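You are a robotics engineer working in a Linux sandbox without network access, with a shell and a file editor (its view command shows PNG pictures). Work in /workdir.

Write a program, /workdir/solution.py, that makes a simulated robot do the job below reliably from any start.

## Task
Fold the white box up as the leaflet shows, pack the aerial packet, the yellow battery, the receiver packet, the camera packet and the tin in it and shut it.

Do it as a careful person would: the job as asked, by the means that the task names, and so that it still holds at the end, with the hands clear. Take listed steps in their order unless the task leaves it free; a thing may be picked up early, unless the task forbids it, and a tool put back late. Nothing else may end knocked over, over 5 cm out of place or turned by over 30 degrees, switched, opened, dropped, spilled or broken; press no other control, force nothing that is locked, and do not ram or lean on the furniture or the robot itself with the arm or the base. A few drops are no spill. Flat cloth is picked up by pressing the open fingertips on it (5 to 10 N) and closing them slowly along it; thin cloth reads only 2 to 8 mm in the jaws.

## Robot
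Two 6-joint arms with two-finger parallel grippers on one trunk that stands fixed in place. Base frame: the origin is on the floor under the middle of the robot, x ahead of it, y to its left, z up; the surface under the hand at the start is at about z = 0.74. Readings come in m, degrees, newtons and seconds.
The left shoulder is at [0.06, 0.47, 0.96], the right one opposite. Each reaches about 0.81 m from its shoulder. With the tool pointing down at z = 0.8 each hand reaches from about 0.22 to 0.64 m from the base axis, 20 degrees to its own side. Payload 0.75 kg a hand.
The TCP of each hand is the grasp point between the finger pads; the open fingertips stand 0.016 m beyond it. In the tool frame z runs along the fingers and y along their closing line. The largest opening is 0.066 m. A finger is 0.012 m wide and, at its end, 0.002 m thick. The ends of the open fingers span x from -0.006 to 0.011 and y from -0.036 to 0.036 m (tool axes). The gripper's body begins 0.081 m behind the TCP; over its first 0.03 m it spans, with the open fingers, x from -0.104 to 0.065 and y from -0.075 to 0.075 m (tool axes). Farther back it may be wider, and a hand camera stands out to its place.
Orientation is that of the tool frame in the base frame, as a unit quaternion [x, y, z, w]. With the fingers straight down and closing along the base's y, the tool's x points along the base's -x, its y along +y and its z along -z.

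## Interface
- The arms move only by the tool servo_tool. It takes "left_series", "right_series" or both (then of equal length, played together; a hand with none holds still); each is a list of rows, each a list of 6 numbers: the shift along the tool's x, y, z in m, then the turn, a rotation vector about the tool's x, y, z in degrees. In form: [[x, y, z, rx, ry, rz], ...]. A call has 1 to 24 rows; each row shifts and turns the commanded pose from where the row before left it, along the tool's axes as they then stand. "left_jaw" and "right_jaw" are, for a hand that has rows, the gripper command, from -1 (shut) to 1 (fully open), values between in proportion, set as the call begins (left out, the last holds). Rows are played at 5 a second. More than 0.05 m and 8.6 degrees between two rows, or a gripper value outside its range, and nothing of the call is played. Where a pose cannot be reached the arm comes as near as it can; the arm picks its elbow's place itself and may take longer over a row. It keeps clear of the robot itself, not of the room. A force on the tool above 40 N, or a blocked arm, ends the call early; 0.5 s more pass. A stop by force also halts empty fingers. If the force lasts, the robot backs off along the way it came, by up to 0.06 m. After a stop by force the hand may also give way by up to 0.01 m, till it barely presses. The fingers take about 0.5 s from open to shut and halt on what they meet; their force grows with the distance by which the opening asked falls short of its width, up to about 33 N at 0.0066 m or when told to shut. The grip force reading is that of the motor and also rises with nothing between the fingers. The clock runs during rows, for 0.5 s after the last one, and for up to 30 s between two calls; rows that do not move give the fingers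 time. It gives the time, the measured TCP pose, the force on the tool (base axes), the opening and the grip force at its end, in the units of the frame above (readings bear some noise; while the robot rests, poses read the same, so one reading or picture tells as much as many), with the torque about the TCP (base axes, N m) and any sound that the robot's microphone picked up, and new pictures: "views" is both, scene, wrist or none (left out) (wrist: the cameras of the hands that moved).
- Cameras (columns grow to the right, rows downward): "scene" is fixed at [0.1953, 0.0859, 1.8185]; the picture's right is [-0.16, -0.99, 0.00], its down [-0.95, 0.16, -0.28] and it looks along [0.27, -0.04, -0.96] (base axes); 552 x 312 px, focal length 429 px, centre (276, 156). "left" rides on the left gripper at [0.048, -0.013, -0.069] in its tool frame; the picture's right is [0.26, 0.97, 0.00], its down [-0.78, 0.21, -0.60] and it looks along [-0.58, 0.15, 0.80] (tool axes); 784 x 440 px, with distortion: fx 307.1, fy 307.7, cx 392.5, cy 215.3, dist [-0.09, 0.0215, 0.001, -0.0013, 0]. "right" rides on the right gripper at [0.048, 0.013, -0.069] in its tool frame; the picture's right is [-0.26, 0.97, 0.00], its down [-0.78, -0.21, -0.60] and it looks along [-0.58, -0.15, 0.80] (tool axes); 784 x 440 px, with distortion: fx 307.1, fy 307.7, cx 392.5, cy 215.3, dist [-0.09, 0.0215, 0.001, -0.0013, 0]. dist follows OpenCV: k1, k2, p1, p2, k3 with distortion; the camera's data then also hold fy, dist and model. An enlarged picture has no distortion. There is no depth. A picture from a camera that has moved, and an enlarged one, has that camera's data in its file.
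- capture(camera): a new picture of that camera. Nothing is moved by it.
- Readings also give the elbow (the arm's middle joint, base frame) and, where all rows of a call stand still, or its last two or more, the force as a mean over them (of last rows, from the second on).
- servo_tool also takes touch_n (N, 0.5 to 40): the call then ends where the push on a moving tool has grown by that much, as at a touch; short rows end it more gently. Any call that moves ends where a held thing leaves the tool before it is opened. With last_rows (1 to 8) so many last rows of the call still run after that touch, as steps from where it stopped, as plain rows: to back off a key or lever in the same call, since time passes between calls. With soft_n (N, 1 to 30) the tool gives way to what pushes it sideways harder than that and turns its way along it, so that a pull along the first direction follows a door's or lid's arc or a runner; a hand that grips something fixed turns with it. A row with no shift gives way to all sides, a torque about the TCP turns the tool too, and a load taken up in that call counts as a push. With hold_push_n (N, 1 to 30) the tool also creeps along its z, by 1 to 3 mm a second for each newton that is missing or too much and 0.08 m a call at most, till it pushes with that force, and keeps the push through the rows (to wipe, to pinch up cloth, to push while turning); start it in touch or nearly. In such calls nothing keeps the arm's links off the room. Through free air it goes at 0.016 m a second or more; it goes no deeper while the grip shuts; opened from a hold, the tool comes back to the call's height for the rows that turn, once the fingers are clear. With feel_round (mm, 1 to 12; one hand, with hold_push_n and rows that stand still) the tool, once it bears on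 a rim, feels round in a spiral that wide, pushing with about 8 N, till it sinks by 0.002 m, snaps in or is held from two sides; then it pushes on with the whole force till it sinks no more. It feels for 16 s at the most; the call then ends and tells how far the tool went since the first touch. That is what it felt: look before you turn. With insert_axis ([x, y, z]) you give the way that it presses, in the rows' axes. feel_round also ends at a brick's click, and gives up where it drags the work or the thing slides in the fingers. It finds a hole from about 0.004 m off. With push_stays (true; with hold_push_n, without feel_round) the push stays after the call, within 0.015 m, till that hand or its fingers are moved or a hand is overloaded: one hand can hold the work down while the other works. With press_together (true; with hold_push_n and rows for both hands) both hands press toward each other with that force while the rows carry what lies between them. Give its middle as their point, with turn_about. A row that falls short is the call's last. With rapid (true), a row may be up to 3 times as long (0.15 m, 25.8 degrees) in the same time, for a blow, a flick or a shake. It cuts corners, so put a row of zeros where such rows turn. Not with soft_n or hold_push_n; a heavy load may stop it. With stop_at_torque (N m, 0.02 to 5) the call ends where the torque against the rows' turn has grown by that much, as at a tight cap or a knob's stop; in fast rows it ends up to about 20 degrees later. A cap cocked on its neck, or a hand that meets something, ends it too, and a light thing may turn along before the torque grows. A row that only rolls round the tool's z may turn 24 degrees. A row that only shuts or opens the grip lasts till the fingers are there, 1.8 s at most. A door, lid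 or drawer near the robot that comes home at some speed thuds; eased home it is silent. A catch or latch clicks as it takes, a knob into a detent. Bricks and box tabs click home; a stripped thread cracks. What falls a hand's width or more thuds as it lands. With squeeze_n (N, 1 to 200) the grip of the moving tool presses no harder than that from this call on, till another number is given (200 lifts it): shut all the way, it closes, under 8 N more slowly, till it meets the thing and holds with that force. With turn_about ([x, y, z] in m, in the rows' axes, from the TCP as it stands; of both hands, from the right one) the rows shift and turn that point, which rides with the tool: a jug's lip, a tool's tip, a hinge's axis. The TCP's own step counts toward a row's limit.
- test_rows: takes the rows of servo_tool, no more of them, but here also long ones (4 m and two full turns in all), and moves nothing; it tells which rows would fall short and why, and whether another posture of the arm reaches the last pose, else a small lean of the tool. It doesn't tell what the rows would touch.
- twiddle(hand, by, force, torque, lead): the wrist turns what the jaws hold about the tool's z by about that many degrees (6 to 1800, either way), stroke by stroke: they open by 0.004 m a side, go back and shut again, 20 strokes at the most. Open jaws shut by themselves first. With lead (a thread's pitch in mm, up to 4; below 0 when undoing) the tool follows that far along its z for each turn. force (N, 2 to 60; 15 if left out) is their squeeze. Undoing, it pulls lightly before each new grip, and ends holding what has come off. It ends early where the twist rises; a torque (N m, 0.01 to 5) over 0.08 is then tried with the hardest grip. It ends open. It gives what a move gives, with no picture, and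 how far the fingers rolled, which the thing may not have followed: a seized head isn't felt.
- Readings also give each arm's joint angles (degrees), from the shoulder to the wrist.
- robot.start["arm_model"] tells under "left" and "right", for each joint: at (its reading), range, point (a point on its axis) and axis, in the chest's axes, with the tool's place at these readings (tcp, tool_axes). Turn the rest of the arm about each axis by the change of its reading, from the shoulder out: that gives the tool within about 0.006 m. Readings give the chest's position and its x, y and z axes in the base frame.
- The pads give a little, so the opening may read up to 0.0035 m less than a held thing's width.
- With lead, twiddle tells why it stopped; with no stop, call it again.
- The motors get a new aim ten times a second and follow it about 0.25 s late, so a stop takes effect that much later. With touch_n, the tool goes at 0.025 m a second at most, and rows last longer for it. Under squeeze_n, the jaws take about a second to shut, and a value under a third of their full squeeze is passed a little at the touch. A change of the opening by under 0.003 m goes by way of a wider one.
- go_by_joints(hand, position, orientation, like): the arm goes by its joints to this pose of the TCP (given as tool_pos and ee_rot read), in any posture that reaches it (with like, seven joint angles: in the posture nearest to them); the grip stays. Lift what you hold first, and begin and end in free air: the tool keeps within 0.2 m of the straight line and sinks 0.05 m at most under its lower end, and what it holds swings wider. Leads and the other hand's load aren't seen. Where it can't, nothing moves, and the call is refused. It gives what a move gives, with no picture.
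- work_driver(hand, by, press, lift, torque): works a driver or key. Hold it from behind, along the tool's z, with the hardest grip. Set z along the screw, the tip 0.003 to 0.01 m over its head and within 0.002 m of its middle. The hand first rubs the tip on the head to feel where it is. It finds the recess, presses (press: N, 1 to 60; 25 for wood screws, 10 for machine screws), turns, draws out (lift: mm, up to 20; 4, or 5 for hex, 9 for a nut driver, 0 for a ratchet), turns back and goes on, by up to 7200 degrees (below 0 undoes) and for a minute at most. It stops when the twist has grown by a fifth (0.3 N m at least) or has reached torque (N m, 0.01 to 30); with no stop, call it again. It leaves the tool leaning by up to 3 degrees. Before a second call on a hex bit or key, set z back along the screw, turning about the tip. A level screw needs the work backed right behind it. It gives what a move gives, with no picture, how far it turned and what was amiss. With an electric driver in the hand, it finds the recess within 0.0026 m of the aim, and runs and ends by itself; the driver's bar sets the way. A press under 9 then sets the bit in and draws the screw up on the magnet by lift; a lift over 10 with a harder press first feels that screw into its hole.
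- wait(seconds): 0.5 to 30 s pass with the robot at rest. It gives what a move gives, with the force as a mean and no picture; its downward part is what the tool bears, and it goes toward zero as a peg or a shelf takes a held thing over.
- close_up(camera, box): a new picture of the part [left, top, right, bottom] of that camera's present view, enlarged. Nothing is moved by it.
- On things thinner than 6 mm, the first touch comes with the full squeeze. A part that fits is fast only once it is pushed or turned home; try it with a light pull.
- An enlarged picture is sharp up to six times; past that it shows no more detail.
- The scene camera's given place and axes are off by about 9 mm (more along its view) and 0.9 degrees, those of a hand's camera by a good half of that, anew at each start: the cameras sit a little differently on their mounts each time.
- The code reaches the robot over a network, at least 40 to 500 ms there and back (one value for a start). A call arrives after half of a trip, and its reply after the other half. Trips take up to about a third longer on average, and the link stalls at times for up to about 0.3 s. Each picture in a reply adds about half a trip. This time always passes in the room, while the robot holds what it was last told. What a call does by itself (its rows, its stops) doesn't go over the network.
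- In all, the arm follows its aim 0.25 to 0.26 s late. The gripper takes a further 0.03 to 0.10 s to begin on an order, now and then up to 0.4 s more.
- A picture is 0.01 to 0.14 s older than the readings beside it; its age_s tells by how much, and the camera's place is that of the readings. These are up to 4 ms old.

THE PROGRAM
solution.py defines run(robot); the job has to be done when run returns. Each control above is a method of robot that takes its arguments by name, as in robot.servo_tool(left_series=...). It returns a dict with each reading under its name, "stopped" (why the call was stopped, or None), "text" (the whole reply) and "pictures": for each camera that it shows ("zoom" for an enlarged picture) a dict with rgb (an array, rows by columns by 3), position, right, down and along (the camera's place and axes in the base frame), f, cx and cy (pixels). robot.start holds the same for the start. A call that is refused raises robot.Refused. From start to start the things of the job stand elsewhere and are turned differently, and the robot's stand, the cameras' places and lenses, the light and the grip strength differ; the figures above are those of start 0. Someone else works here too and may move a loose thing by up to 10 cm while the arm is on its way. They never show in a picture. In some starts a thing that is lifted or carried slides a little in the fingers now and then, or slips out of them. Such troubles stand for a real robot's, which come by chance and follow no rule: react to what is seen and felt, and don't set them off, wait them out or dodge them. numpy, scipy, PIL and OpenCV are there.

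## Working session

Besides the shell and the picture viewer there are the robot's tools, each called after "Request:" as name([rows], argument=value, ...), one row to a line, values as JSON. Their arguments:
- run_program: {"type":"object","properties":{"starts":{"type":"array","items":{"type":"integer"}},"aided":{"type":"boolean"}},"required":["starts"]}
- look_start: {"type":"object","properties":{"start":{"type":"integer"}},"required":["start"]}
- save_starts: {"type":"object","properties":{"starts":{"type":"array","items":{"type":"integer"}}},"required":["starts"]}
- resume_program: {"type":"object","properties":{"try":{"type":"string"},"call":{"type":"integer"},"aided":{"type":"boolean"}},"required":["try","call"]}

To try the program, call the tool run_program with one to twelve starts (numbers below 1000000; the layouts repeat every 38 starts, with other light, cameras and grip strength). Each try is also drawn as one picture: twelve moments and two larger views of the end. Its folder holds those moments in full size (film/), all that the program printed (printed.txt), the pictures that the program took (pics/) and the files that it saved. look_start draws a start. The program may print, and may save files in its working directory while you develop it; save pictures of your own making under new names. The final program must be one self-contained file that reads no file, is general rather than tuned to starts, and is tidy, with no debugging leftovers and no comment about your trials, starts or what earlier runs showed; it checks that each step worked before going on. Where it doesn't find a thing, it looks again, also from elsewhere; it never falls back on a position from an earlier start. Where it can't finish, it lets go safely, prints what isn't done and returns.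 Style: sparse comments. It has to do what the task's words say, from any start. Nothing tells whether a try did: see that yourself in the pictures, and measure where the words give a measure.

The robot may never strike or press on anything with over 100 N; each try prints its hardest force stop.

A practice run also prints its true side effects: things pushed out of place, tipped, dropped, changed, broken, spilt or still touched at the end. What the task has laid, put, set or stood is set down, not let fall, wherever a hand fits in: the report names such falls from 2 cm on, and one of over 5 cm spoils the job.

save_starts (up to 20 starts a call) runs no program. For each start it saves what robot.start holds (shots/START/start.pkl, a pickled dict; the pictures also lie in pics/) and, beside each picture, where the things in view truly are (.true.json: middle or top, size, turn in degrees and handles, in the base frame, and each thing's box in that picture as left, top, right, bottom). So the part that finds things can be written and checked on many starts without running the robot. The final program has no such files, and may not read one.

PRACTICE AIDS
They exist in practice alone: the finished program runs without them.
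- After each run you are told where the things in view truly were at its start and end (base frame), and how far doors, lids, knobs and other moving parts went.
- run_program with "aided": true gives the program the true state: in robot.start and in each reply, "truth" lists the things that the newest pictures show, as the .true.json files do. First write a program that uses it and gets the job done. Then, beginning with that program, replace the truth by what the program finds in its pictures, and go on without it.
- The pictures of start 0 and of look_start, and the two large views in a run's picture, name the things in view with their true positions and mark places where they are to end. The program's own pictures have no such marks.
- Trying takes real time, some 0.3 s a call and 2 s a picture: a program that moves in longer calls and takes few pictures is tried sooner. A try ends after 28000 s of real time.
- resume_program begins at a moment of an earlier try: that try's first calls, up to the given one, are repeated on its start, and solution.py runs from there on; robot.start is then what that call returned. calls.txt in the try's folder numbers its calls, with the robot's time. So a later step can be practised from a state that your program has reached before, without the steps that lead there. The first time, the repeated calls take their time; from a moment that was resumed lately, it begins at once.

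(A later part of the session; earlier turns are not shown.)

```bash
cd /workdir; ls; wc -l *.py
```

```text
__pycache__
a1.py
a2.py
a3.py
a4.py
a5.py
box.py
cal
core.py
dev.py
e1.py
e10.py
e11.py
e12.py
e13.py
e14.py
e15.py
e16.py
e17.py
e18.py
e19.py
e2.py
e20.py
e21.py
e22.py
e23.py
e24.py
e25.py
e26.py
e27.py
e28.py
e29.py
e3.py
e4.py
e5.py
e6.py
e7.py
e8.py
e9.py
eye.py
f1.py
f2.py
flat.py
go.sh
kin.py
lay.py
lay2.py
mk.sh
mock.py
mont.py
off.py
ortho.py
pics
pr.sh
runs
shots
solution.py
start0
v
    11 a1.py
    16 a2.py
    16 a3.py
    16 a4.py
    22 a5.py
    53 box.py
   318 core.py
   101 dev.py
    18 e1.py
    43 e10.py
    15 e11.py
    50 e12.py
    15 e13.py
    24 e14.py
    27 e15.py
    26 e16.py
    12 e17.py
    20 e18.py
    34 e19.py
    17 e2.py
    34 e20.py
     5 e21.py
     6 e22.py
    10 e23.py
     6 e24.py
    28 e25.py
    32 e26.py
    13 e27.py
     7 e28.py
     2 e29.py
    14 e3.py
    18 e4.py
    20 e5.py
    24 e6.py
     3 e7.py
    20 e8.py
    28 e9.py
   269 eye.py
   118 f1.py
    41 f2.py
    53 flat.py
    56 kin.py
    18 lay.py
    20 lay2.py
    52 mock.py
    15 mont.py
    13 off.py
    20 ortho.py
   900 solution.py
  2699 total
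```

```bash
cd /workdir; cat core.py
```

```text
import math
import numpy as np
import cv2
from scipy.spatial.transform import Rotation

TABLE = 0.74
SIGN = {'left': -1.0, 'right': 1.0}
SHOULDER = {'left': np.array([0.06, 0.47, 0.96]), 'right': np.array([0.06, -0.47, 0.96])}
LIMITS = np.array([[-175, 175], [-104, 70], [2, 178], [-175, 175], [-105, 126], [-175, 175]], float)
UPPER, FORE, WRIST = np.array([0.0595, 0.0, 0.3]), 0.3, 0.1997
TIP = np.array([0.003, 0.0, 0.016])


class Trouble(Exception):
    pass


# ---------------------------------------------------------------- geometry

def sin(a):
    return math.sin(math.radians(a))


def cos(a):
    return math.cos(math.radians(a))


def ry(a):
    return np.array([[cos(a), 0, sin(a)], [0, 1, 0], [-sin(a), 0, cos(a)]])


def rz(a):
    return np.array([[cos(a), -sin(a), 0], [sin(a), cos(a), 0], [0, 0, 1]])


def rexp(v):
    return cv2.Rodrigues(np.asarray(v, float))[0]


def rlog(R):
    return Rotation.from_matrix(R).as_rotvec()


def unit(v):
    v = np.asarray(v, float)
    return v / np.linalg.norm(v)


def wrap(a):
    return (a + 180) % 360 - 180


def frame(z, x):
    z = unit(z)
    x = unit(x - z * np.dot(x, z))
    return np.column_stack([x, np.cross(z, x), z])


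def lean(azimuth, tilt):
    return np.array([sin(tilt) * cos(azimuth), sin(tilt) * sin(azimuth), -cos(tilt)])


def links(side, q):
    s = SIGN[side]
    R = rz(s * q[0]) @ ry(q[1])
    elbow = SHOULDER[side] + R @ UPPER
    R = R @ ry(q[2])
    wrist = elbow + FORE * R[:, 2]
    R = R @ rz(s * q[3]) @ ry(q[4]) @ rz(s * q[5])
    return elbow, wrist, wrist + WRIST * R[:, 2], R


def forward(side, q):
    return links(side, q)[2:]


def inverse(side, pose, near=None):
    p, R = pose[:2]
    s = SIGN[side]
    w = p - WRIST * R[:, 2] - SHOULDER[side]
    a, off = math.hypot(UPPER[0], UPPER[2]), math.atan2(UPPER[0], UPPER[2])
    d = np.linalg.norm(w)
    if d > a + FORE - 0.002 or d < 0.1:
        return None
    q0 = math.degrees(math.atan2(w[1], w[0]))
    q1 = math.degrees(math.atan2(math.hypot(w[0], w[1]), w[2]) - math.acos((d * d + a * a - FORE ** 2) / (2 * a * d)) - off)
    q2 = math.degrees(math.acos((d * d - a * a - FORE ** 2) / (2 * a * FORE)) + off)
    M = (rz(q0) @ ry(q1 + q2)).T @ R
    q3 = math.degrees(math.atan2(M[1, 2], M[0, 2]))
    q4 = math.degrees(math.acos(min(1.0, max(-1.0, M[2, 2]))))
    q5 = math.degrees(math.atan2(M[2, 1], -M[2, 0]))
    q = np.array([s * q0, q1, q2, s * q3, q4, s * q5])
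    if near is None:
        return q
    both = [q, q * [1, 1, 1, 1, -1, 1] + [0, 0, 0, 180, 0, 180]]
    both = [near + wrap(c - near) for c in both]
    return min(both, key=lambda c: abs(c - near)[3:].sum())


def jacobian(side, q):
    p, R = forward(side, q)
    J = np.zeros((6, 6))
    for i, e in enumerate(np.eye(6)):
        p1, R1 = forward(side, q + 0.01 * e)
        J[:, i] = np.r_[p1 - p, rlog(R1 @ R.T)] / math.radians(0.01)
    return J


def blend(a, b, t):
    return a[0] + t * (b[0] - a[0]), a[1] @ rexp(t * rlog(a[1].T @ b[1]))


def gap(a, b):
    return np.linalg.norm(a[0] - b[0]), math.degrees(np.linalg.norm(rlog(a[1].T @ b[1])))


def hull(side, pose, width):
    """Balls (x, y, z, radius) that cover a hand and its forearm."""
    balls = [(0, y, -0.098, 0.03) for y in (-0.046, 0, 0.046)]
    balls += [(-0.076, 0, -0.105, 0.033), (-0.04, 0, -0.11, 0.026), (0.05, 0.013 * SIGN[side], -0.075, 0.018),
              (0, 0, -0.14, 0.042), (0, 0, -0.2, 0.05)]
    for s in (-1, 1):
        balls += [(0.002, s * (width / 2 + y), z, r) for y, z, r in
                  ((0.001, 0.011, 0.006), (0.002, -0.002, 0.008), (0.004, -0.02, 0.011), (0.007, -0.045, 0.016), (0.009, -0.07, 0.021))]
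    balls = np.array(balls)
    balls[:, :3] = balls[:, :3] @ pose[1].T + pose[0]
    q = inverse(side, pose)
    if q is None:
        return balls
    elbow, wrist = links(side, q)[:2]
    return np.vstack([balls] + [np.r_[wrist + t * (elbow - wrist), 0.045] for t in (0.2, 0.4, 0.6)])


def clearance(a, b):
    return (np.linalg.norm(a[:, None, :3] - b[None, :, :3], axis=2) - a[:, None, 3] - b[None, :, 3]).min()


# ---------------------------------------------------------------- arms

REST = {side: (np.array([0.36, -0.27 * s, 0.95]), np.diag([-1.0, 1, -1])) for side, s in SIGN.items()}


class Arm:
    """One arm: its readings, its commanded pose and a model of the give and play in its joints."""

    STIFFNESS = np.array([140.0, 265.0, 230.0, 40.0, 54.0, 20.0])
    FRICTION = np.array([0.5, 4.0, 1.8, 0.15, 0.2, 0.2])

    def __init__(self, side, reading):
        self.side = side
        self.offset, self.heading = np.zeros(6), np.zeros(6)
        self.read(reading)
        self.halt()

    def read(self, r):
        s = self.side
        self.told = np.array(r[s + '_tool_pos']), Rotation.from_quat(r[s + '_ee_rot']).as_matrix()
        self.joints = np.delete(np.array(r[s + '_joint angles'], float), 2)
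        self.force, self.moment = np.array(r[s + '_ft_force']), np.array(r[s + '_moment'])
        self.width = r[s + '_width']

    @property
    def q(self):
        return self.joints + self.offset

    @property
    def pose(self):
        return forward(self.side, self.q)

    def halt(self):
        self.command, self.goal, self.load = self.told, self.pose, np.zeros(3)

    def correct(self, offset):
        """Takes on new joint offsets; the goal stays the place that the arm was sent to."""
        q = inverse(self.side, self.goal, self.q)
        self.goal = forward(self.side, (self.q if q is None else q) + offset - self.offset)
        self.offset = offset

    def levers(self, q, point=TIP):
        """The joints' torques for each newton at a point of the tool."""
        J = jacobian(self.side, q)
        return J[:3].T + np.cross(J[3:].T, forward(self.side, q)[1] @ point)

    def feel(self, point=TIP):
        """The force on a point of the tool, trusting most the joints that have least friction."""
        torques = jacobian(self.side, self.joints).T @ np.r_[self.force, self.moment]
        return np.linalg.lstsq(self.levers(self.joints, point) / self.FRICTION[:, None], torques / self.FRICTION, rcond=None)[0]

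    def lag(self, q, heading):
        """Where the joints come to rest relative to their command."""
        elbow, wrist, tcp, _ = links(self.side, q)
        out = rz(SIGN[self.side] * q[0])[:, 0]
        r1, r2, r3 = (elbow - SHOULDER[self.side]) @ out, (wrist - elbow) @ out, (tcp - wrist) @ out
        load1, load2 = 2.07 * r1 + 1.26 * r2 + 0.44 * r3, 1.26 * r2 + 0.44 * r3
        rising = np.array([-0.13, 0.6 * load1 - 0.3, -0.2, 0, -0.2, 0])
        falling = np.array([0.2, 3.2 * load1 - 0.3, 0.15 + 1.5 * load2, 0, 0.2, 0])
        lag = np.where(heading > 0, rising, np.where(heading < 0, falling, (rising + falling) / 2))
        if abs(q[4]) < 10:
            lag[4] = 0
        return lag

    def aim(self, q, heading, load=None):
        give = 0 if load is None else np.degrees(self.levers(q) @ load / self.STIFFNESS)
        return forward(self.side, q - self.offset - self.lag(q, heading) + give)

    def anchor(self):
        """After a move through free air the readings tell where the command stands."""
        self.command = self.aim(self.q, self.heading)

    def commands(self, steps):
        """For each wanted pose and push: a command that takes up the play (or None), and the command that gets there."""
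        last = inverse(self.side, self.goal, self.q)
        last = self.q if last is None else last
        out, q = [], last if self.load.any() else self.q
        for p, R, load in steps:
            want = inverse(self.side, (p, R), last)
            if want is None:
                raise Trouble('a pose is out of reach')
            moves = abs(want - q) > 0.08
            heading = np.where(moves, np.sign(want - q), self.heading)
            turned = (heading != self.heading)[1:3].any()
            out.append((self.aim(last, heading, self.load) if turned else None, self.aim(want, heading, load)))
            q, last, self.heading, self.load = np.where(moves, want, q), want, heading, load
        return out


class Rig:
    """Both arms behind one move call."""

    def __init__(self, robot):
        self.robot = robot
        self.arms = {s: Arm(s, robot.start) for s in SIGN}
        self.reply = robot.start
        self.heard = []

    def take(self, reply):
        self.reply = reply
        for arm in self.arms.values():
            arm.read(reply)
        self.heard += [line for line in reply['text'].split('\n') if 'click' in line]
        return reply

    def jump(self, arm, pose):
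        q = inverse(arm.side, pose)
        if q is None:
            raise Trouble('a pose is out of reach')
        aim = arm.aim(q, np.zeros(6))
        self.take(self.robot.go_by_joints(hand=arm.side, position=aim[0].tolist(), like=np.insert(q, 2, 0).tolist(),
                                          orientation=Rotation.from_matrix(aim[1]).as_quat().tolist()))
        arm.command, arm.goal, arm.heading, arm.load = aim, pose[:2], np.zeros(6), np.zeros(3)

    def room(self, arm, poses):
        """The least distance from the other hand on a way by joints through these poses."""
        other = next(a for a in self.arms.values() if a is not arm)
        still = hull(other.side, other.pose, other.width)
        stops = [arm.q] + [inverse(arm.side, pose) for pose in poses]
        if any(q is None for q in stops):
            return -1
        return min(clearance(hull(arm.side, forward(arm.side, q), arm.width), still)
                   for a, b in zip(stops, stops[1:]) for q in np.linspace(a, b, 12))

    def travel(self, arm, pose):
        """Goes through free air to a pose, round the other hand if need be."""
        aside = np.array([0, -0.13 * SIGN[arm.side], 0.03])
        out, back = (arm.goal[0] + aside, arm.goal[1]), (pose[0] + aside, pose[1])
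        ways = [[pose], [out, back, pose], [out, REST[arm.side], back, pose], [REST[arm.side], pose]]
        enough = min(0.025, self.room(arm, [arm.pose]), -1 if inverse(arm.side, pose) is None else self.apart(arm, pose)) - 0.003
        for stop in next((w for w in ways if self.room(arm, w) >= enough), max(ways, key=lambda w: self.room(arm, w))):
            self.jump(arm, stop)

    def apart(self, arm, pose):
        other = next(a for a in self.arms.values() if a is not arm)
        return clearance(hull(arm.side, pose, arm.width), hull(other.side, other.pose, other.width))

    def move(self, paths, step=0.035, turn=7.0, jaws=None, rest=0, free=True, **options):
        """Leads each arm through its poses, which may end with a force to exert. Returns why it was stopped, or None."""
        paths = {a: [(*p, np.zeros(3))[:3] for p in (path if isinstance(path, list) else [path])] for a, path in paths.items()}
        fine = {a: [] for a in paths}
        at = {a: (*a.goal, a.load) for a in paths}
        for k in range(max(len(p) for p in paths.values())):
            to = {a: p[min(k, len(p) - 1)] for a, p in paths.items()}
            sizes = [np.r_[gap(at[a], to[a]), np.linalg.norm(to[a][2] - at[a][2])] / (step, turn, 5) for a in paths]
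            n = max(1, math.ceil(np.max(sizes) - 1e-6))
            for a in paths:
                fine[a] += [(*blend(at[a], to[a], t), (1 - t) * at[a][2] + t * to[a][2]) for t in np.arange(1, n + 1) / n]
            at = to
        planned = {a: a.commands(fine[a]) for a in paths}
        series = {a: [a.command] for a in paths}
        for k in range(len(next(iter(fine.values())))):
            if any(planned[a][k][0] is not None for a in paths):
                self.extend(series, {a: planned[a][k][0] or series[a][-1] for a in paths})
            self.extend(series, {a: planned[a][k][1] for a in paths})
        rows = {a: [[float(v) for v in np.r_[u[1].T @ (w[0] - u[0]), np.degrees(rlog(u[1].T @ w[1]))]]
                    for u, w in zip(s, s[1:])] + [[0.0] * 6] * rest for a, s in series.items()}
        for a, value in (jaws or {}).items():
            options[a.side + '_jaw'] = float(value)
        views = options.pop('views', 'none')
        total = len(next(iter(rows.values())))
        for i in range(0, total, 24):
            chunk = {a.side + '_series': r[i:i + 24] for a, r in rows.items()}
            reply = self.take(self.robot.servo_tool(**chunk, **options, views=views if i + 24 >= total else 'none'))
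            short = 'out of reach' in reply['text']
            if reply['stopped'] or short:
                for a in self.arms.values() if reply['stopped'] else paths:
                    a.halt()
                return reply['stopped'] or [line for line in reply['text'].split('\n') if 'out of reach' in line][0]
        for a in paths:
            a.command, a.goal = series[a][-1], at[a][:2]
            if free and not a.load.any():
                a.anchor()
        return None

    @staticmethod
    def extend(series, to):
        n = max(1, *(math.ceil(max(np.divide(gap(s[-1], to[a]), (0.049, 8.4)))) for a, s in series.items()))
        for a, s in series.items():
            last = s[-1]
            s += [blend(last, to[a], (i + 1) / n) for i in range(n)]
```

```bash
cd /workdir; cat box.py eye.py
```

```text
from core import *

# ---------------------------------------------------------------- the box
# Its frame: origin under the middle of the floor, y toward the lid, z up; millimetres.

CARD = 3.0
X, Y, Z = np.eye(3)


def both(half):
    return half + [(-x, y) for x, y in half[::-1]]


def blank():
    """Each panel: its parent, a point of its crease, its outward direction and its outline in the flat."""
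    panels = {
        'floor': (None, None, None, both([(101.5, -81.7), (101.5, 81.6)])),
        'front': ('floor', (0, -81.7), -Y, both([(103.1, -81.7), (103.1, -129.6)])),
        'rim': ('front', (0, -129.6), -Y, both([(99, -129.6), (98.6, -136.5)])),
        'inner': ('rim', (0, -136.5), -Y, both([(98.6, -136.5), (96, -182.7), (73.4, -182.7), (71.5, -185.6),
                                                (40.5, -185.6), (38.7, -182.7)])),
        'back': ('floor', (0, 81.6), Y, both([(101.9, 81.6), (101.9, 129.6)])),
        'lid': ('back', (0, 129.6), Y, both([(97.9, 129.6), (97.9, 282.6)])),
        'flap': ('lid', (0, 282.6), Y, both([(92.7, 282.6), (80.8, 322.8)]))}
    for s, name in ((-1, 'near'), (1, 'far')):
        for part, parent, crease, out, outline in (
                ('side', 'floor', (101.5, 0), s * X, [(101.5, -78.3), (149.7, -78.3), (149.7, 78.3), (101.5, 78.3)]),
                ('front ear', name + ' side', (0, -78.3), -Y,
                 [(105.1, -78.3), (105.1, -138.4), (138, -138.4), (147.8, -118.5), (147.8, -78.3)]),
                ('back ear', name + ' side', (0, 78.3), Y,
                 [(105.1, 78.3), (105.1, 133.7), (138, 133.7), (147.8, 113.6), (147.8, 78.3)]),
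                ('wing', 'lid', (97.1, 0), s * X, [(97.1, 136.6), (105.6, 138), (113.1, 142.6), (120.8, 151.2),
                                                  (129.1, 164.1), (137.4, 180.1), (137.4, 260.8), (97.1, 276.6)])):
            panels[name + ' ' + part] = (parent, (s * crease[0], crease[1]), out, [(s * x, y) for x, y in outline])
    return panels


PANELS = blank()


def spin(axis, angle):
    return rexp(unit(axis) * math.radians(angle))


def panel_frame(name, angles):
    """Turn and shift that take a panel from the flat blank to its folded place."""
    parent, crease, out, _ = PANELS[name]
    if parent is None:
        return np.eye(3), np.zeros(3)
    R, p = panel_frame(parent, angles)
    Q = spin(np.cross(out, Z), angles[name])
    pivot = np.array([*crease, CARD / 2])
    return R @ Q, p + R @ (pivot - Q @ pivot)
from box import *

# ---------------------------------------------------------------- seeing

class View:
    """A picture and its lens."""

    def __init__(self, picture):
        self.rgb = picture['rgb']
        self.soft = cv2.GaussianBlur(self.rgb.astype(np.float32), (0, 0), 0.7)
        self.focal = np.array([picture['f'], picture.get('fy', picture['f'])])
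        self.centre = np.array([picture['cx'], picture['cy']]) - 0.5
        self.dist = np.array(picture.get('dist', np.zeros(5)), float)
        axes = np.array([picture['right'], picture['down'], picture['along']], float).T
        self.pose = np.array(picture['position'], float), Rotation.from_matrix(axes).as_matrix()

    def project(self, points, pose):
        d = (points - pose[0]) @ pose[1]
        x, y = np.moveaxis(d[..., :2] / np.maximum(d[..., 2:], 1e-3), -1, 0)
        k1, k2, p1, p2, _ = self.dist
        r = np.minimum(x * x + y * y, 4)
        g = 1 + k1 * r + k2 * r * r
        bent = np.stack([x * g + 2 * p1 * x * y + p2 * (r + 2 * x * x), y * g + p1 * (r + 2 * y * y) + 2 * p2 * x * y], -1)
        return self.centre + self.focal * bent

    def rays(self, pixels, pose):
        K = np.array([[self.focal[0], 0, self.centre[0]], [0, self.focal[1], self.centre[1]], [0, 0, 1]])
        flat = cv2.undistortPoints(np.asarray(pixels, float).reshape(-1, 1, 2), K, self.dist)[:, 0]
        return np.c_[flat, np.ones(len(flat))] @ pose[1].T

    def inside(self, pixels, margin=4):
        return ((pixels > margin) & (pixels < np.array(self.rgb.shape[1::-1]) - 1 - margin)).all(-1)

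    def across(self, points, along, out, pose):
        """Pixels of edge points, the unit normals there, and how a point's shift moves it along its normal."""
        uv = self.project(points, pose)
        slopes = np.stack([self.project(points + 0.05 * e, pose) - uv for e in np.eye(3)], -1) / 0.05
        t = np.einsum('nij,nj->ni', slopes, along)
        n = np.c_[t[:, 1], -t[:, 0]] / (np.linalg.norm(t, axis=1)[:, None] + 1e-9)
        n *= np.sign(np.einsum('ni,nij,nj->n', n, slopes, out))[:, None]
        return uv, n, np.einsum('ni,nij->nj', n, slopes)

    def profiles(self, uv, n, reach):
        at = (uv[:, None] + np.arange(-reach, reach + 1)[None, :, None] * n[:, None]).astype(np.float32)
        return cv2.remap(self.soft, at[..., 0], at[..., 1], cv2.INTER_LINEAR, borderMode=cv2.BORDER_REPLICATE)


def peak(score, slope):
    """Per row: the best column, refined on the slope and counted from the middle, and its score."""
    i = np.arange(len(score))
    k = np.clip(score.argmax(1), 2, score.shape[1] - 3)
    k = k - 1 + np.stack([slope[i, k + d] for d in (-1, 0, 1)], 1).argmax(1)
    a, b, c = (slope[i, k + d] for d in (-1, 0, 1))
    return k - score.shape[1] // 2 + np.clip(0.5 * (a - c) / np.minimum(a - 2 * b + c, -1e-6), -1, 1), score.max(1)


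def solve(J, miss, weight, prior, offset):
    """One step of weighted least squares against a prior's precision; also the covariance that is left."""
    cover = np.linalg.inv(J.T @ (J * weight[:, None]) + prior)
    return cover @ (J.T @ (weight * miss) - prior @ offset), cover


def find_mount(view, side, width):
    """The hand camera's pose in the tool frame (mm), from the outline of the fingers; None if they do not show."""
    s = SIGN[side]
    given = np.array([47.8, 12.7 * s, -68.8]), frame([-0.5767, -0.1532 * s, 0.8025], np.array([-0.2562 * s, 0.9666, 0]))
    points, along, out = [], [], []
    for y in (-1, 1):
        for start, way, length, normal in (((-0.4, 0, 15.8), (1, 0, 0), 7, Z), ((-2.6, 0.2, 13.8), (-0.37, 0.1, -1), 20, -X),
                                           ((8.9, 3.4, 11.8), (0.2, 0.455, -1), 18, X)):
            way = np.array(way) * [1, y, 1]
            points += [np.multiply(start, [1, y, 1]) + [0, y * width * 500, 0] + t * way for t in np.linspace(0, length, 8)]
            along += [way] * 8
            out += [normal] * 8
    points, along, out = np.array(points), np.array(along), np.array(out)
    best, prior = (42, None), np.diag(np.array([5, 4, 6, 0.003, 0.003, 0.005]) ** -2)
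    for guess in ((0, 0, 0), (6, 0, 0), (-6, 0, 0), (0, 0, 8), (0, 0, -8)):
        x = np.r_[guess, 0.0, 0, 0]
        for reach in (35, 25, 15, 10, 6, 4, 4):
            pose = given[0] + x[:3], rexp(x[3:]) @ given[1]
            uv, n, g = view.across(points, along, out, pose)
            grey = view.profiles(uv, n, reach + 2).mean(2)
            miss, score = peak(np.log((grey[:, 4:] + 12) / (grey[:, :-4] + 12)), grey[:, 3:-1] - grey[:, 1:-3])
            J, loose = np.c_[-g, np.cross(g, points - pose[0])], max(0.4, reach / 4 - 1)
            x += solve(J, miss, (score > 0.3) / (loose ** 2 + miss ** 2), prior, x)[0]
        hits = ((score > 0.3) & (abs(miss) < 0.8)).sum()
        best = max(best, (hits, (given[0] + x[:3], rexp(x[3:]) @ given[1])), key=lambda c: c[0])
    return best[1]


def cut_edges():
    """Points along the blank's cut edges: panel number, place, direction and outward normal."""
    shapes = {name: np.array(panel[3], np.float32) for name, panel in PANELS.items()}
    rows = []
    for i, (name, shape) in enumerate(shapes.items()):
        joined = [shapes[k] for k in PANELS if PANELS[k][0] == name or PANELS[name][0] == k]
        for a, b in zip(shape.astype(float), np.roll(shape, -1, 0).astype(float)):
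            length = np.linalg.norm(b - a)
            t = (b - a) / length
            n = np.array([t[1], -t[0]])
            n *= -cv2.pointPolygonTest(shape, tuple((a + b) / 2 + 0.5 * n), False)
            count = int(length / 5)
            for k in range(count if length > 8 else 0):
                p = a + t * (2 + (length - 4) * (k + 0.5) / count)
                if all(cv2.pointPolygonTest(other, tuple(p + 0.5 * n), True) < -0.7 for other in joined):
                    rows.append([i, *p, 0, *t, 0, *n, 0])
    rows += [[0, s * x, y, 0, 1, 0, 0, 0, out, 0] for s in (-1, 1) for x in range(42, 72, 7) for y, out in ((-77.7, 1), (-73, -1))]
    rows += [[0, s * x, -75.3, 0, 0, 1, 0, s * out, 0, 0] for s in (-1, 1) for x, out in ((37.6, 1), (74.4, -1))]
    rows = np.array(rows)
    return rows[:, 0].astype(int), rows[:, 1:4], rows[:, 4:7], rows[:, 7:]


NAMES = list(PANELS)
EDGES = cut_edges()


def carried(name):
    """The panels that turn with this one."""
    return [name] + [k for child in NAMES if PANELS[child][0] == name for k in carried(child)]


def outline_masks():
    masks = np.zeros((len(NAMES), 540, 320), np.uint8)
    for mask, name in zip(masks, NAMES):
        cv2.fillPoly(mask, [np.round(np.array(PANELS[name][3]) + [160, 200]).astype(np.int32)], 1)
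    return masks


MASKS = outline_masks()


def hidden(points, eye, frames, owner=None):
    """Which points lie behind a panel, seen from the eye."""
    covered = np.zeros(len(points), bool)
    for i, (R, p) in enumerate(frames):
        a, b = (eye - p) @ R, (points - p) @ R
        for face in (0.2, CARD - 0.2):
            t = (face - a[2]) / (b[:, 2] - a[2] + 1e-9)
            hit = np.clip(np.round(a[:2] + t[:, None] * (b[:, :2] - a[:2]) + [160, 200]), 0, [319, 539]).astype(int)
            covered |= (t > 0) & (t < 0.995) & (MASKS[i, hit[:, 1], hit[:, 0]] > 0) & (owner != i)
    return covered


class Fit:
    """Fits the box's edges, where white card meets brown, to a picture.

    place(x) is the camera's pose in the box frame after a change x of some unknowns, whose covariance is cover;
    doubt gives the spread of each crease angle that is to be found as well."""

    def __init__(self, view, place, cover, angles, doubt):
        self.view, self.angles, self.free = view, dict(angles), list(doubt)
        n = len(cover)
        before = np.diag(np.r_[np.zeros(n), np.square([doubt[k] for k in self.free])])
        before[:n, :n] = cover
        prior, x = np.linalg.inv(before), np.zeros(len(before))
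        self.pose = place(x[:n])
        moves = np.array([np.r_[p - self.pose[0], rlog(R @ self.pose[1].T)] for p, R in map(place, np.eye(n) * 0.01)]).T / 0.01
        for scale in (1, 1, 0.7, 0.5, 0.3, 0.2, 0.1, 0.05, 0, 0):
            J = self.predict(moves)
            loose = np.hypot(np.minimum(scale * np.sqrt(((J @ before) * J).sum(1)), 20), 1.5)
            miss, found = self.measure(loose)
            step = np.zeros(len(x))
            for _ in range(4):
                step, after = solve(J, miss, 0.3 * found / ((0.45 * loose) ** 2 + (miss - J @ step) ** 2), prior, x)
            x += step
            self.pose = place(x[:n])
            self.angles.update({k: angles[k] + v for k, v in zip(self.free, x[n:])})
        self.hits = found & (abs(miss - J @ step) < 1.5)
        self.change, self.cover = x[:n], after[:n, :n]
        self.spread = dict(zip(self.free, np.sqrt(np.diag(after)[n:])))

    def predict(self, moves):
        """Finds the edge points that show, and how they move across their edges with the unknowns."""
        frames = [panel_frame(name, self.angles) for name in NAMES]
        owner, flat, along, out = EDGES
        R, p = (np.array([f[k] for f in frames])[owner] for k in (0, 1))
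        points = np.einsum('nij,nj->ni', R, flat) + p
        facing = ((self.pose[0] - points) * R[:, :, 2]).sum(1) - CARD / 2
        points += CARD * (facing > 0)[:, None] * R[:, :, 2]
        sight = points - self.pose[0]
        far = np.linalg.norm(sight, axis=1)
        shown = (sight @ self.pose[1][:, 2] > 0.45 * far) & (abs(facing) > 0.12 * far)
        shown &= self.view.inside(self.view.project(points, self.pose)) & ~hidden(points, self.pose[0], frames, owner)
        if not shown.any():
            raise Trouble('the box is not in view')
        points, self.owner = points[shown], owner[shown]
        along, out = (np.einsum('nij,nj->ni', R[shown], v[shown]) for v in (along, out))
        self.pixels, self.normals, g = self.view.across(points, along, out, self.pose)
        J = [np.c_[-g, np.cross(g, points - self.pose[0])] @ moves]
        for name in self.free:
            R, p = frames[NAMES.index(name)]
            axis, pivot = R @ np.cross(PANELS[name][2], Z), R @ [*PANELS[name][1], CARD / 2] + p
            member = np.isin(self.owner, [NAMES.index(k) for k in carried(name)])
            J.append(np.radians((np.cross(axis, points - pivot) * g).sum(1) * member)[:, None])
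        return np.hstack(J)

    def measure(self, loose):
        reach = int(2.2 * loose.max()) + 1
        v = self.view.profiles(self.pixels, self.normals, reach + 3) + 6
        blue, brown = v[..., 2], np.log(v[..., 0] / v[..., 2])
        outer = np.maximum(brown[:, 6:], brown[:, 5:-1])
        slope = (blue[:, 2:-4] - blue[:, 4:-2]) / (blue[:, :-6] + blue[:, 6:])
        edge = (outer - brown[:, :-6] > 0.2) & (blue[:, :-6] > 45) & (blue[:, :-6] > 1.25 * blue[:, 5:-1]) & (v[:, 5:-1, 0] > 40)
        near = np.exp(-0.125 * (np.arange(-reach, reach + 1) / loose[:, None]) ** 2)
        miss, score = peak(np.where(edge & (near > 0.5), np.minimum(slope, 0.25), 0) * near, slope)
        return miss, score > 0.05


class World:
    """What is known of the arms' joint offsets, the scene camera's offsets and the box's place and angles."""

    PARTS = {'left': slice(0, 6), 'right': slice(6, 12), 'scene': slice(12, 18), 'box': slice(18, 21)}

    def __init__(self, rig):
        self.rig = rig
        self.state = np.zeros(21)
        self.cover = np.diag(np.square([0.7, 0.7, 0.7, 2.5, 2, 2.5] * 2 + [6, 6, 10, 0.7, 0.7, 0.7] + [1, 1, 1]))
        self.angles = dict.fromkeys(NAMES, 0.0)
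        self.mounts = {}

    @property
    def c(self):
        return np.r_[self.state[18:20] / 1000, TABLE]

    @property
    def R(self):
        return rz(self.state[20])

    def p(self, point):
        return self.c + self.R @ np.asarray(point, float) / 1000

    def inv(self, point):
        return (point - self.c) @ self.R * 1000

    def loosen(self, shift, turn):
        """The box may have moved by about so many millimetres and degrees."""
        self.cover[18:, 18:] += np.diag(np.square([shift, shift, turn]))

    def camera(self, name, view, state):
        """A camera's pose in the base frame, in millimetres."""
        own = state[self.PARTS[name]]
        if name == 'scene':
            return view.pose[0] * 1000 + own[:3], rexp(np.radians(own[3:])) @ view.pose[1]
        p, R = forward(name, view.joints + own)
        mount = self.mounts[name]
        return p * 1000 + R @ mount[0], R @ mount[1]

    def shoot(self, name):
        self.rig.take(self.rig.robot.wait(seconds=0.6))
        view = View(self.rig.robot.capture(camera=name)['pictures'][name])
        if name in SIGN:
            view.joints = self.rig.arms[name].joints
        return view

    def fit(self, name, view, doubt=None, angles=None):
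        def place(x):
            state = self.state + x[:21]
            p, R = self.camera(name, view, state)
            turn = rz(state[20]).T
            return turn @ (p + x[21:24] - [*state[18:20], TABLE * 1000]), turn @ rexp(np.radians(x[24:])) @ R

        cover = np.diag(np.square([0] * 21 + ([0.7] * 3 + [0.25] * 3 if name in SIGN else [0.1] * 3 + [0.02] * 3)))
        cover[:21, :21] = self.cover
        return Fit(view, place, cover, {**self.angles, **(angles or {})}, doubt or {})

    def accept(self, fit):
        self.state, self.cover, self.angles = self.state + fit.change[:21], fit.cover[:21, :21], fit.angles
        for side, arm in self.rig.arms.items():
            arm.correct(self.state[self.PARTS[side]])
```

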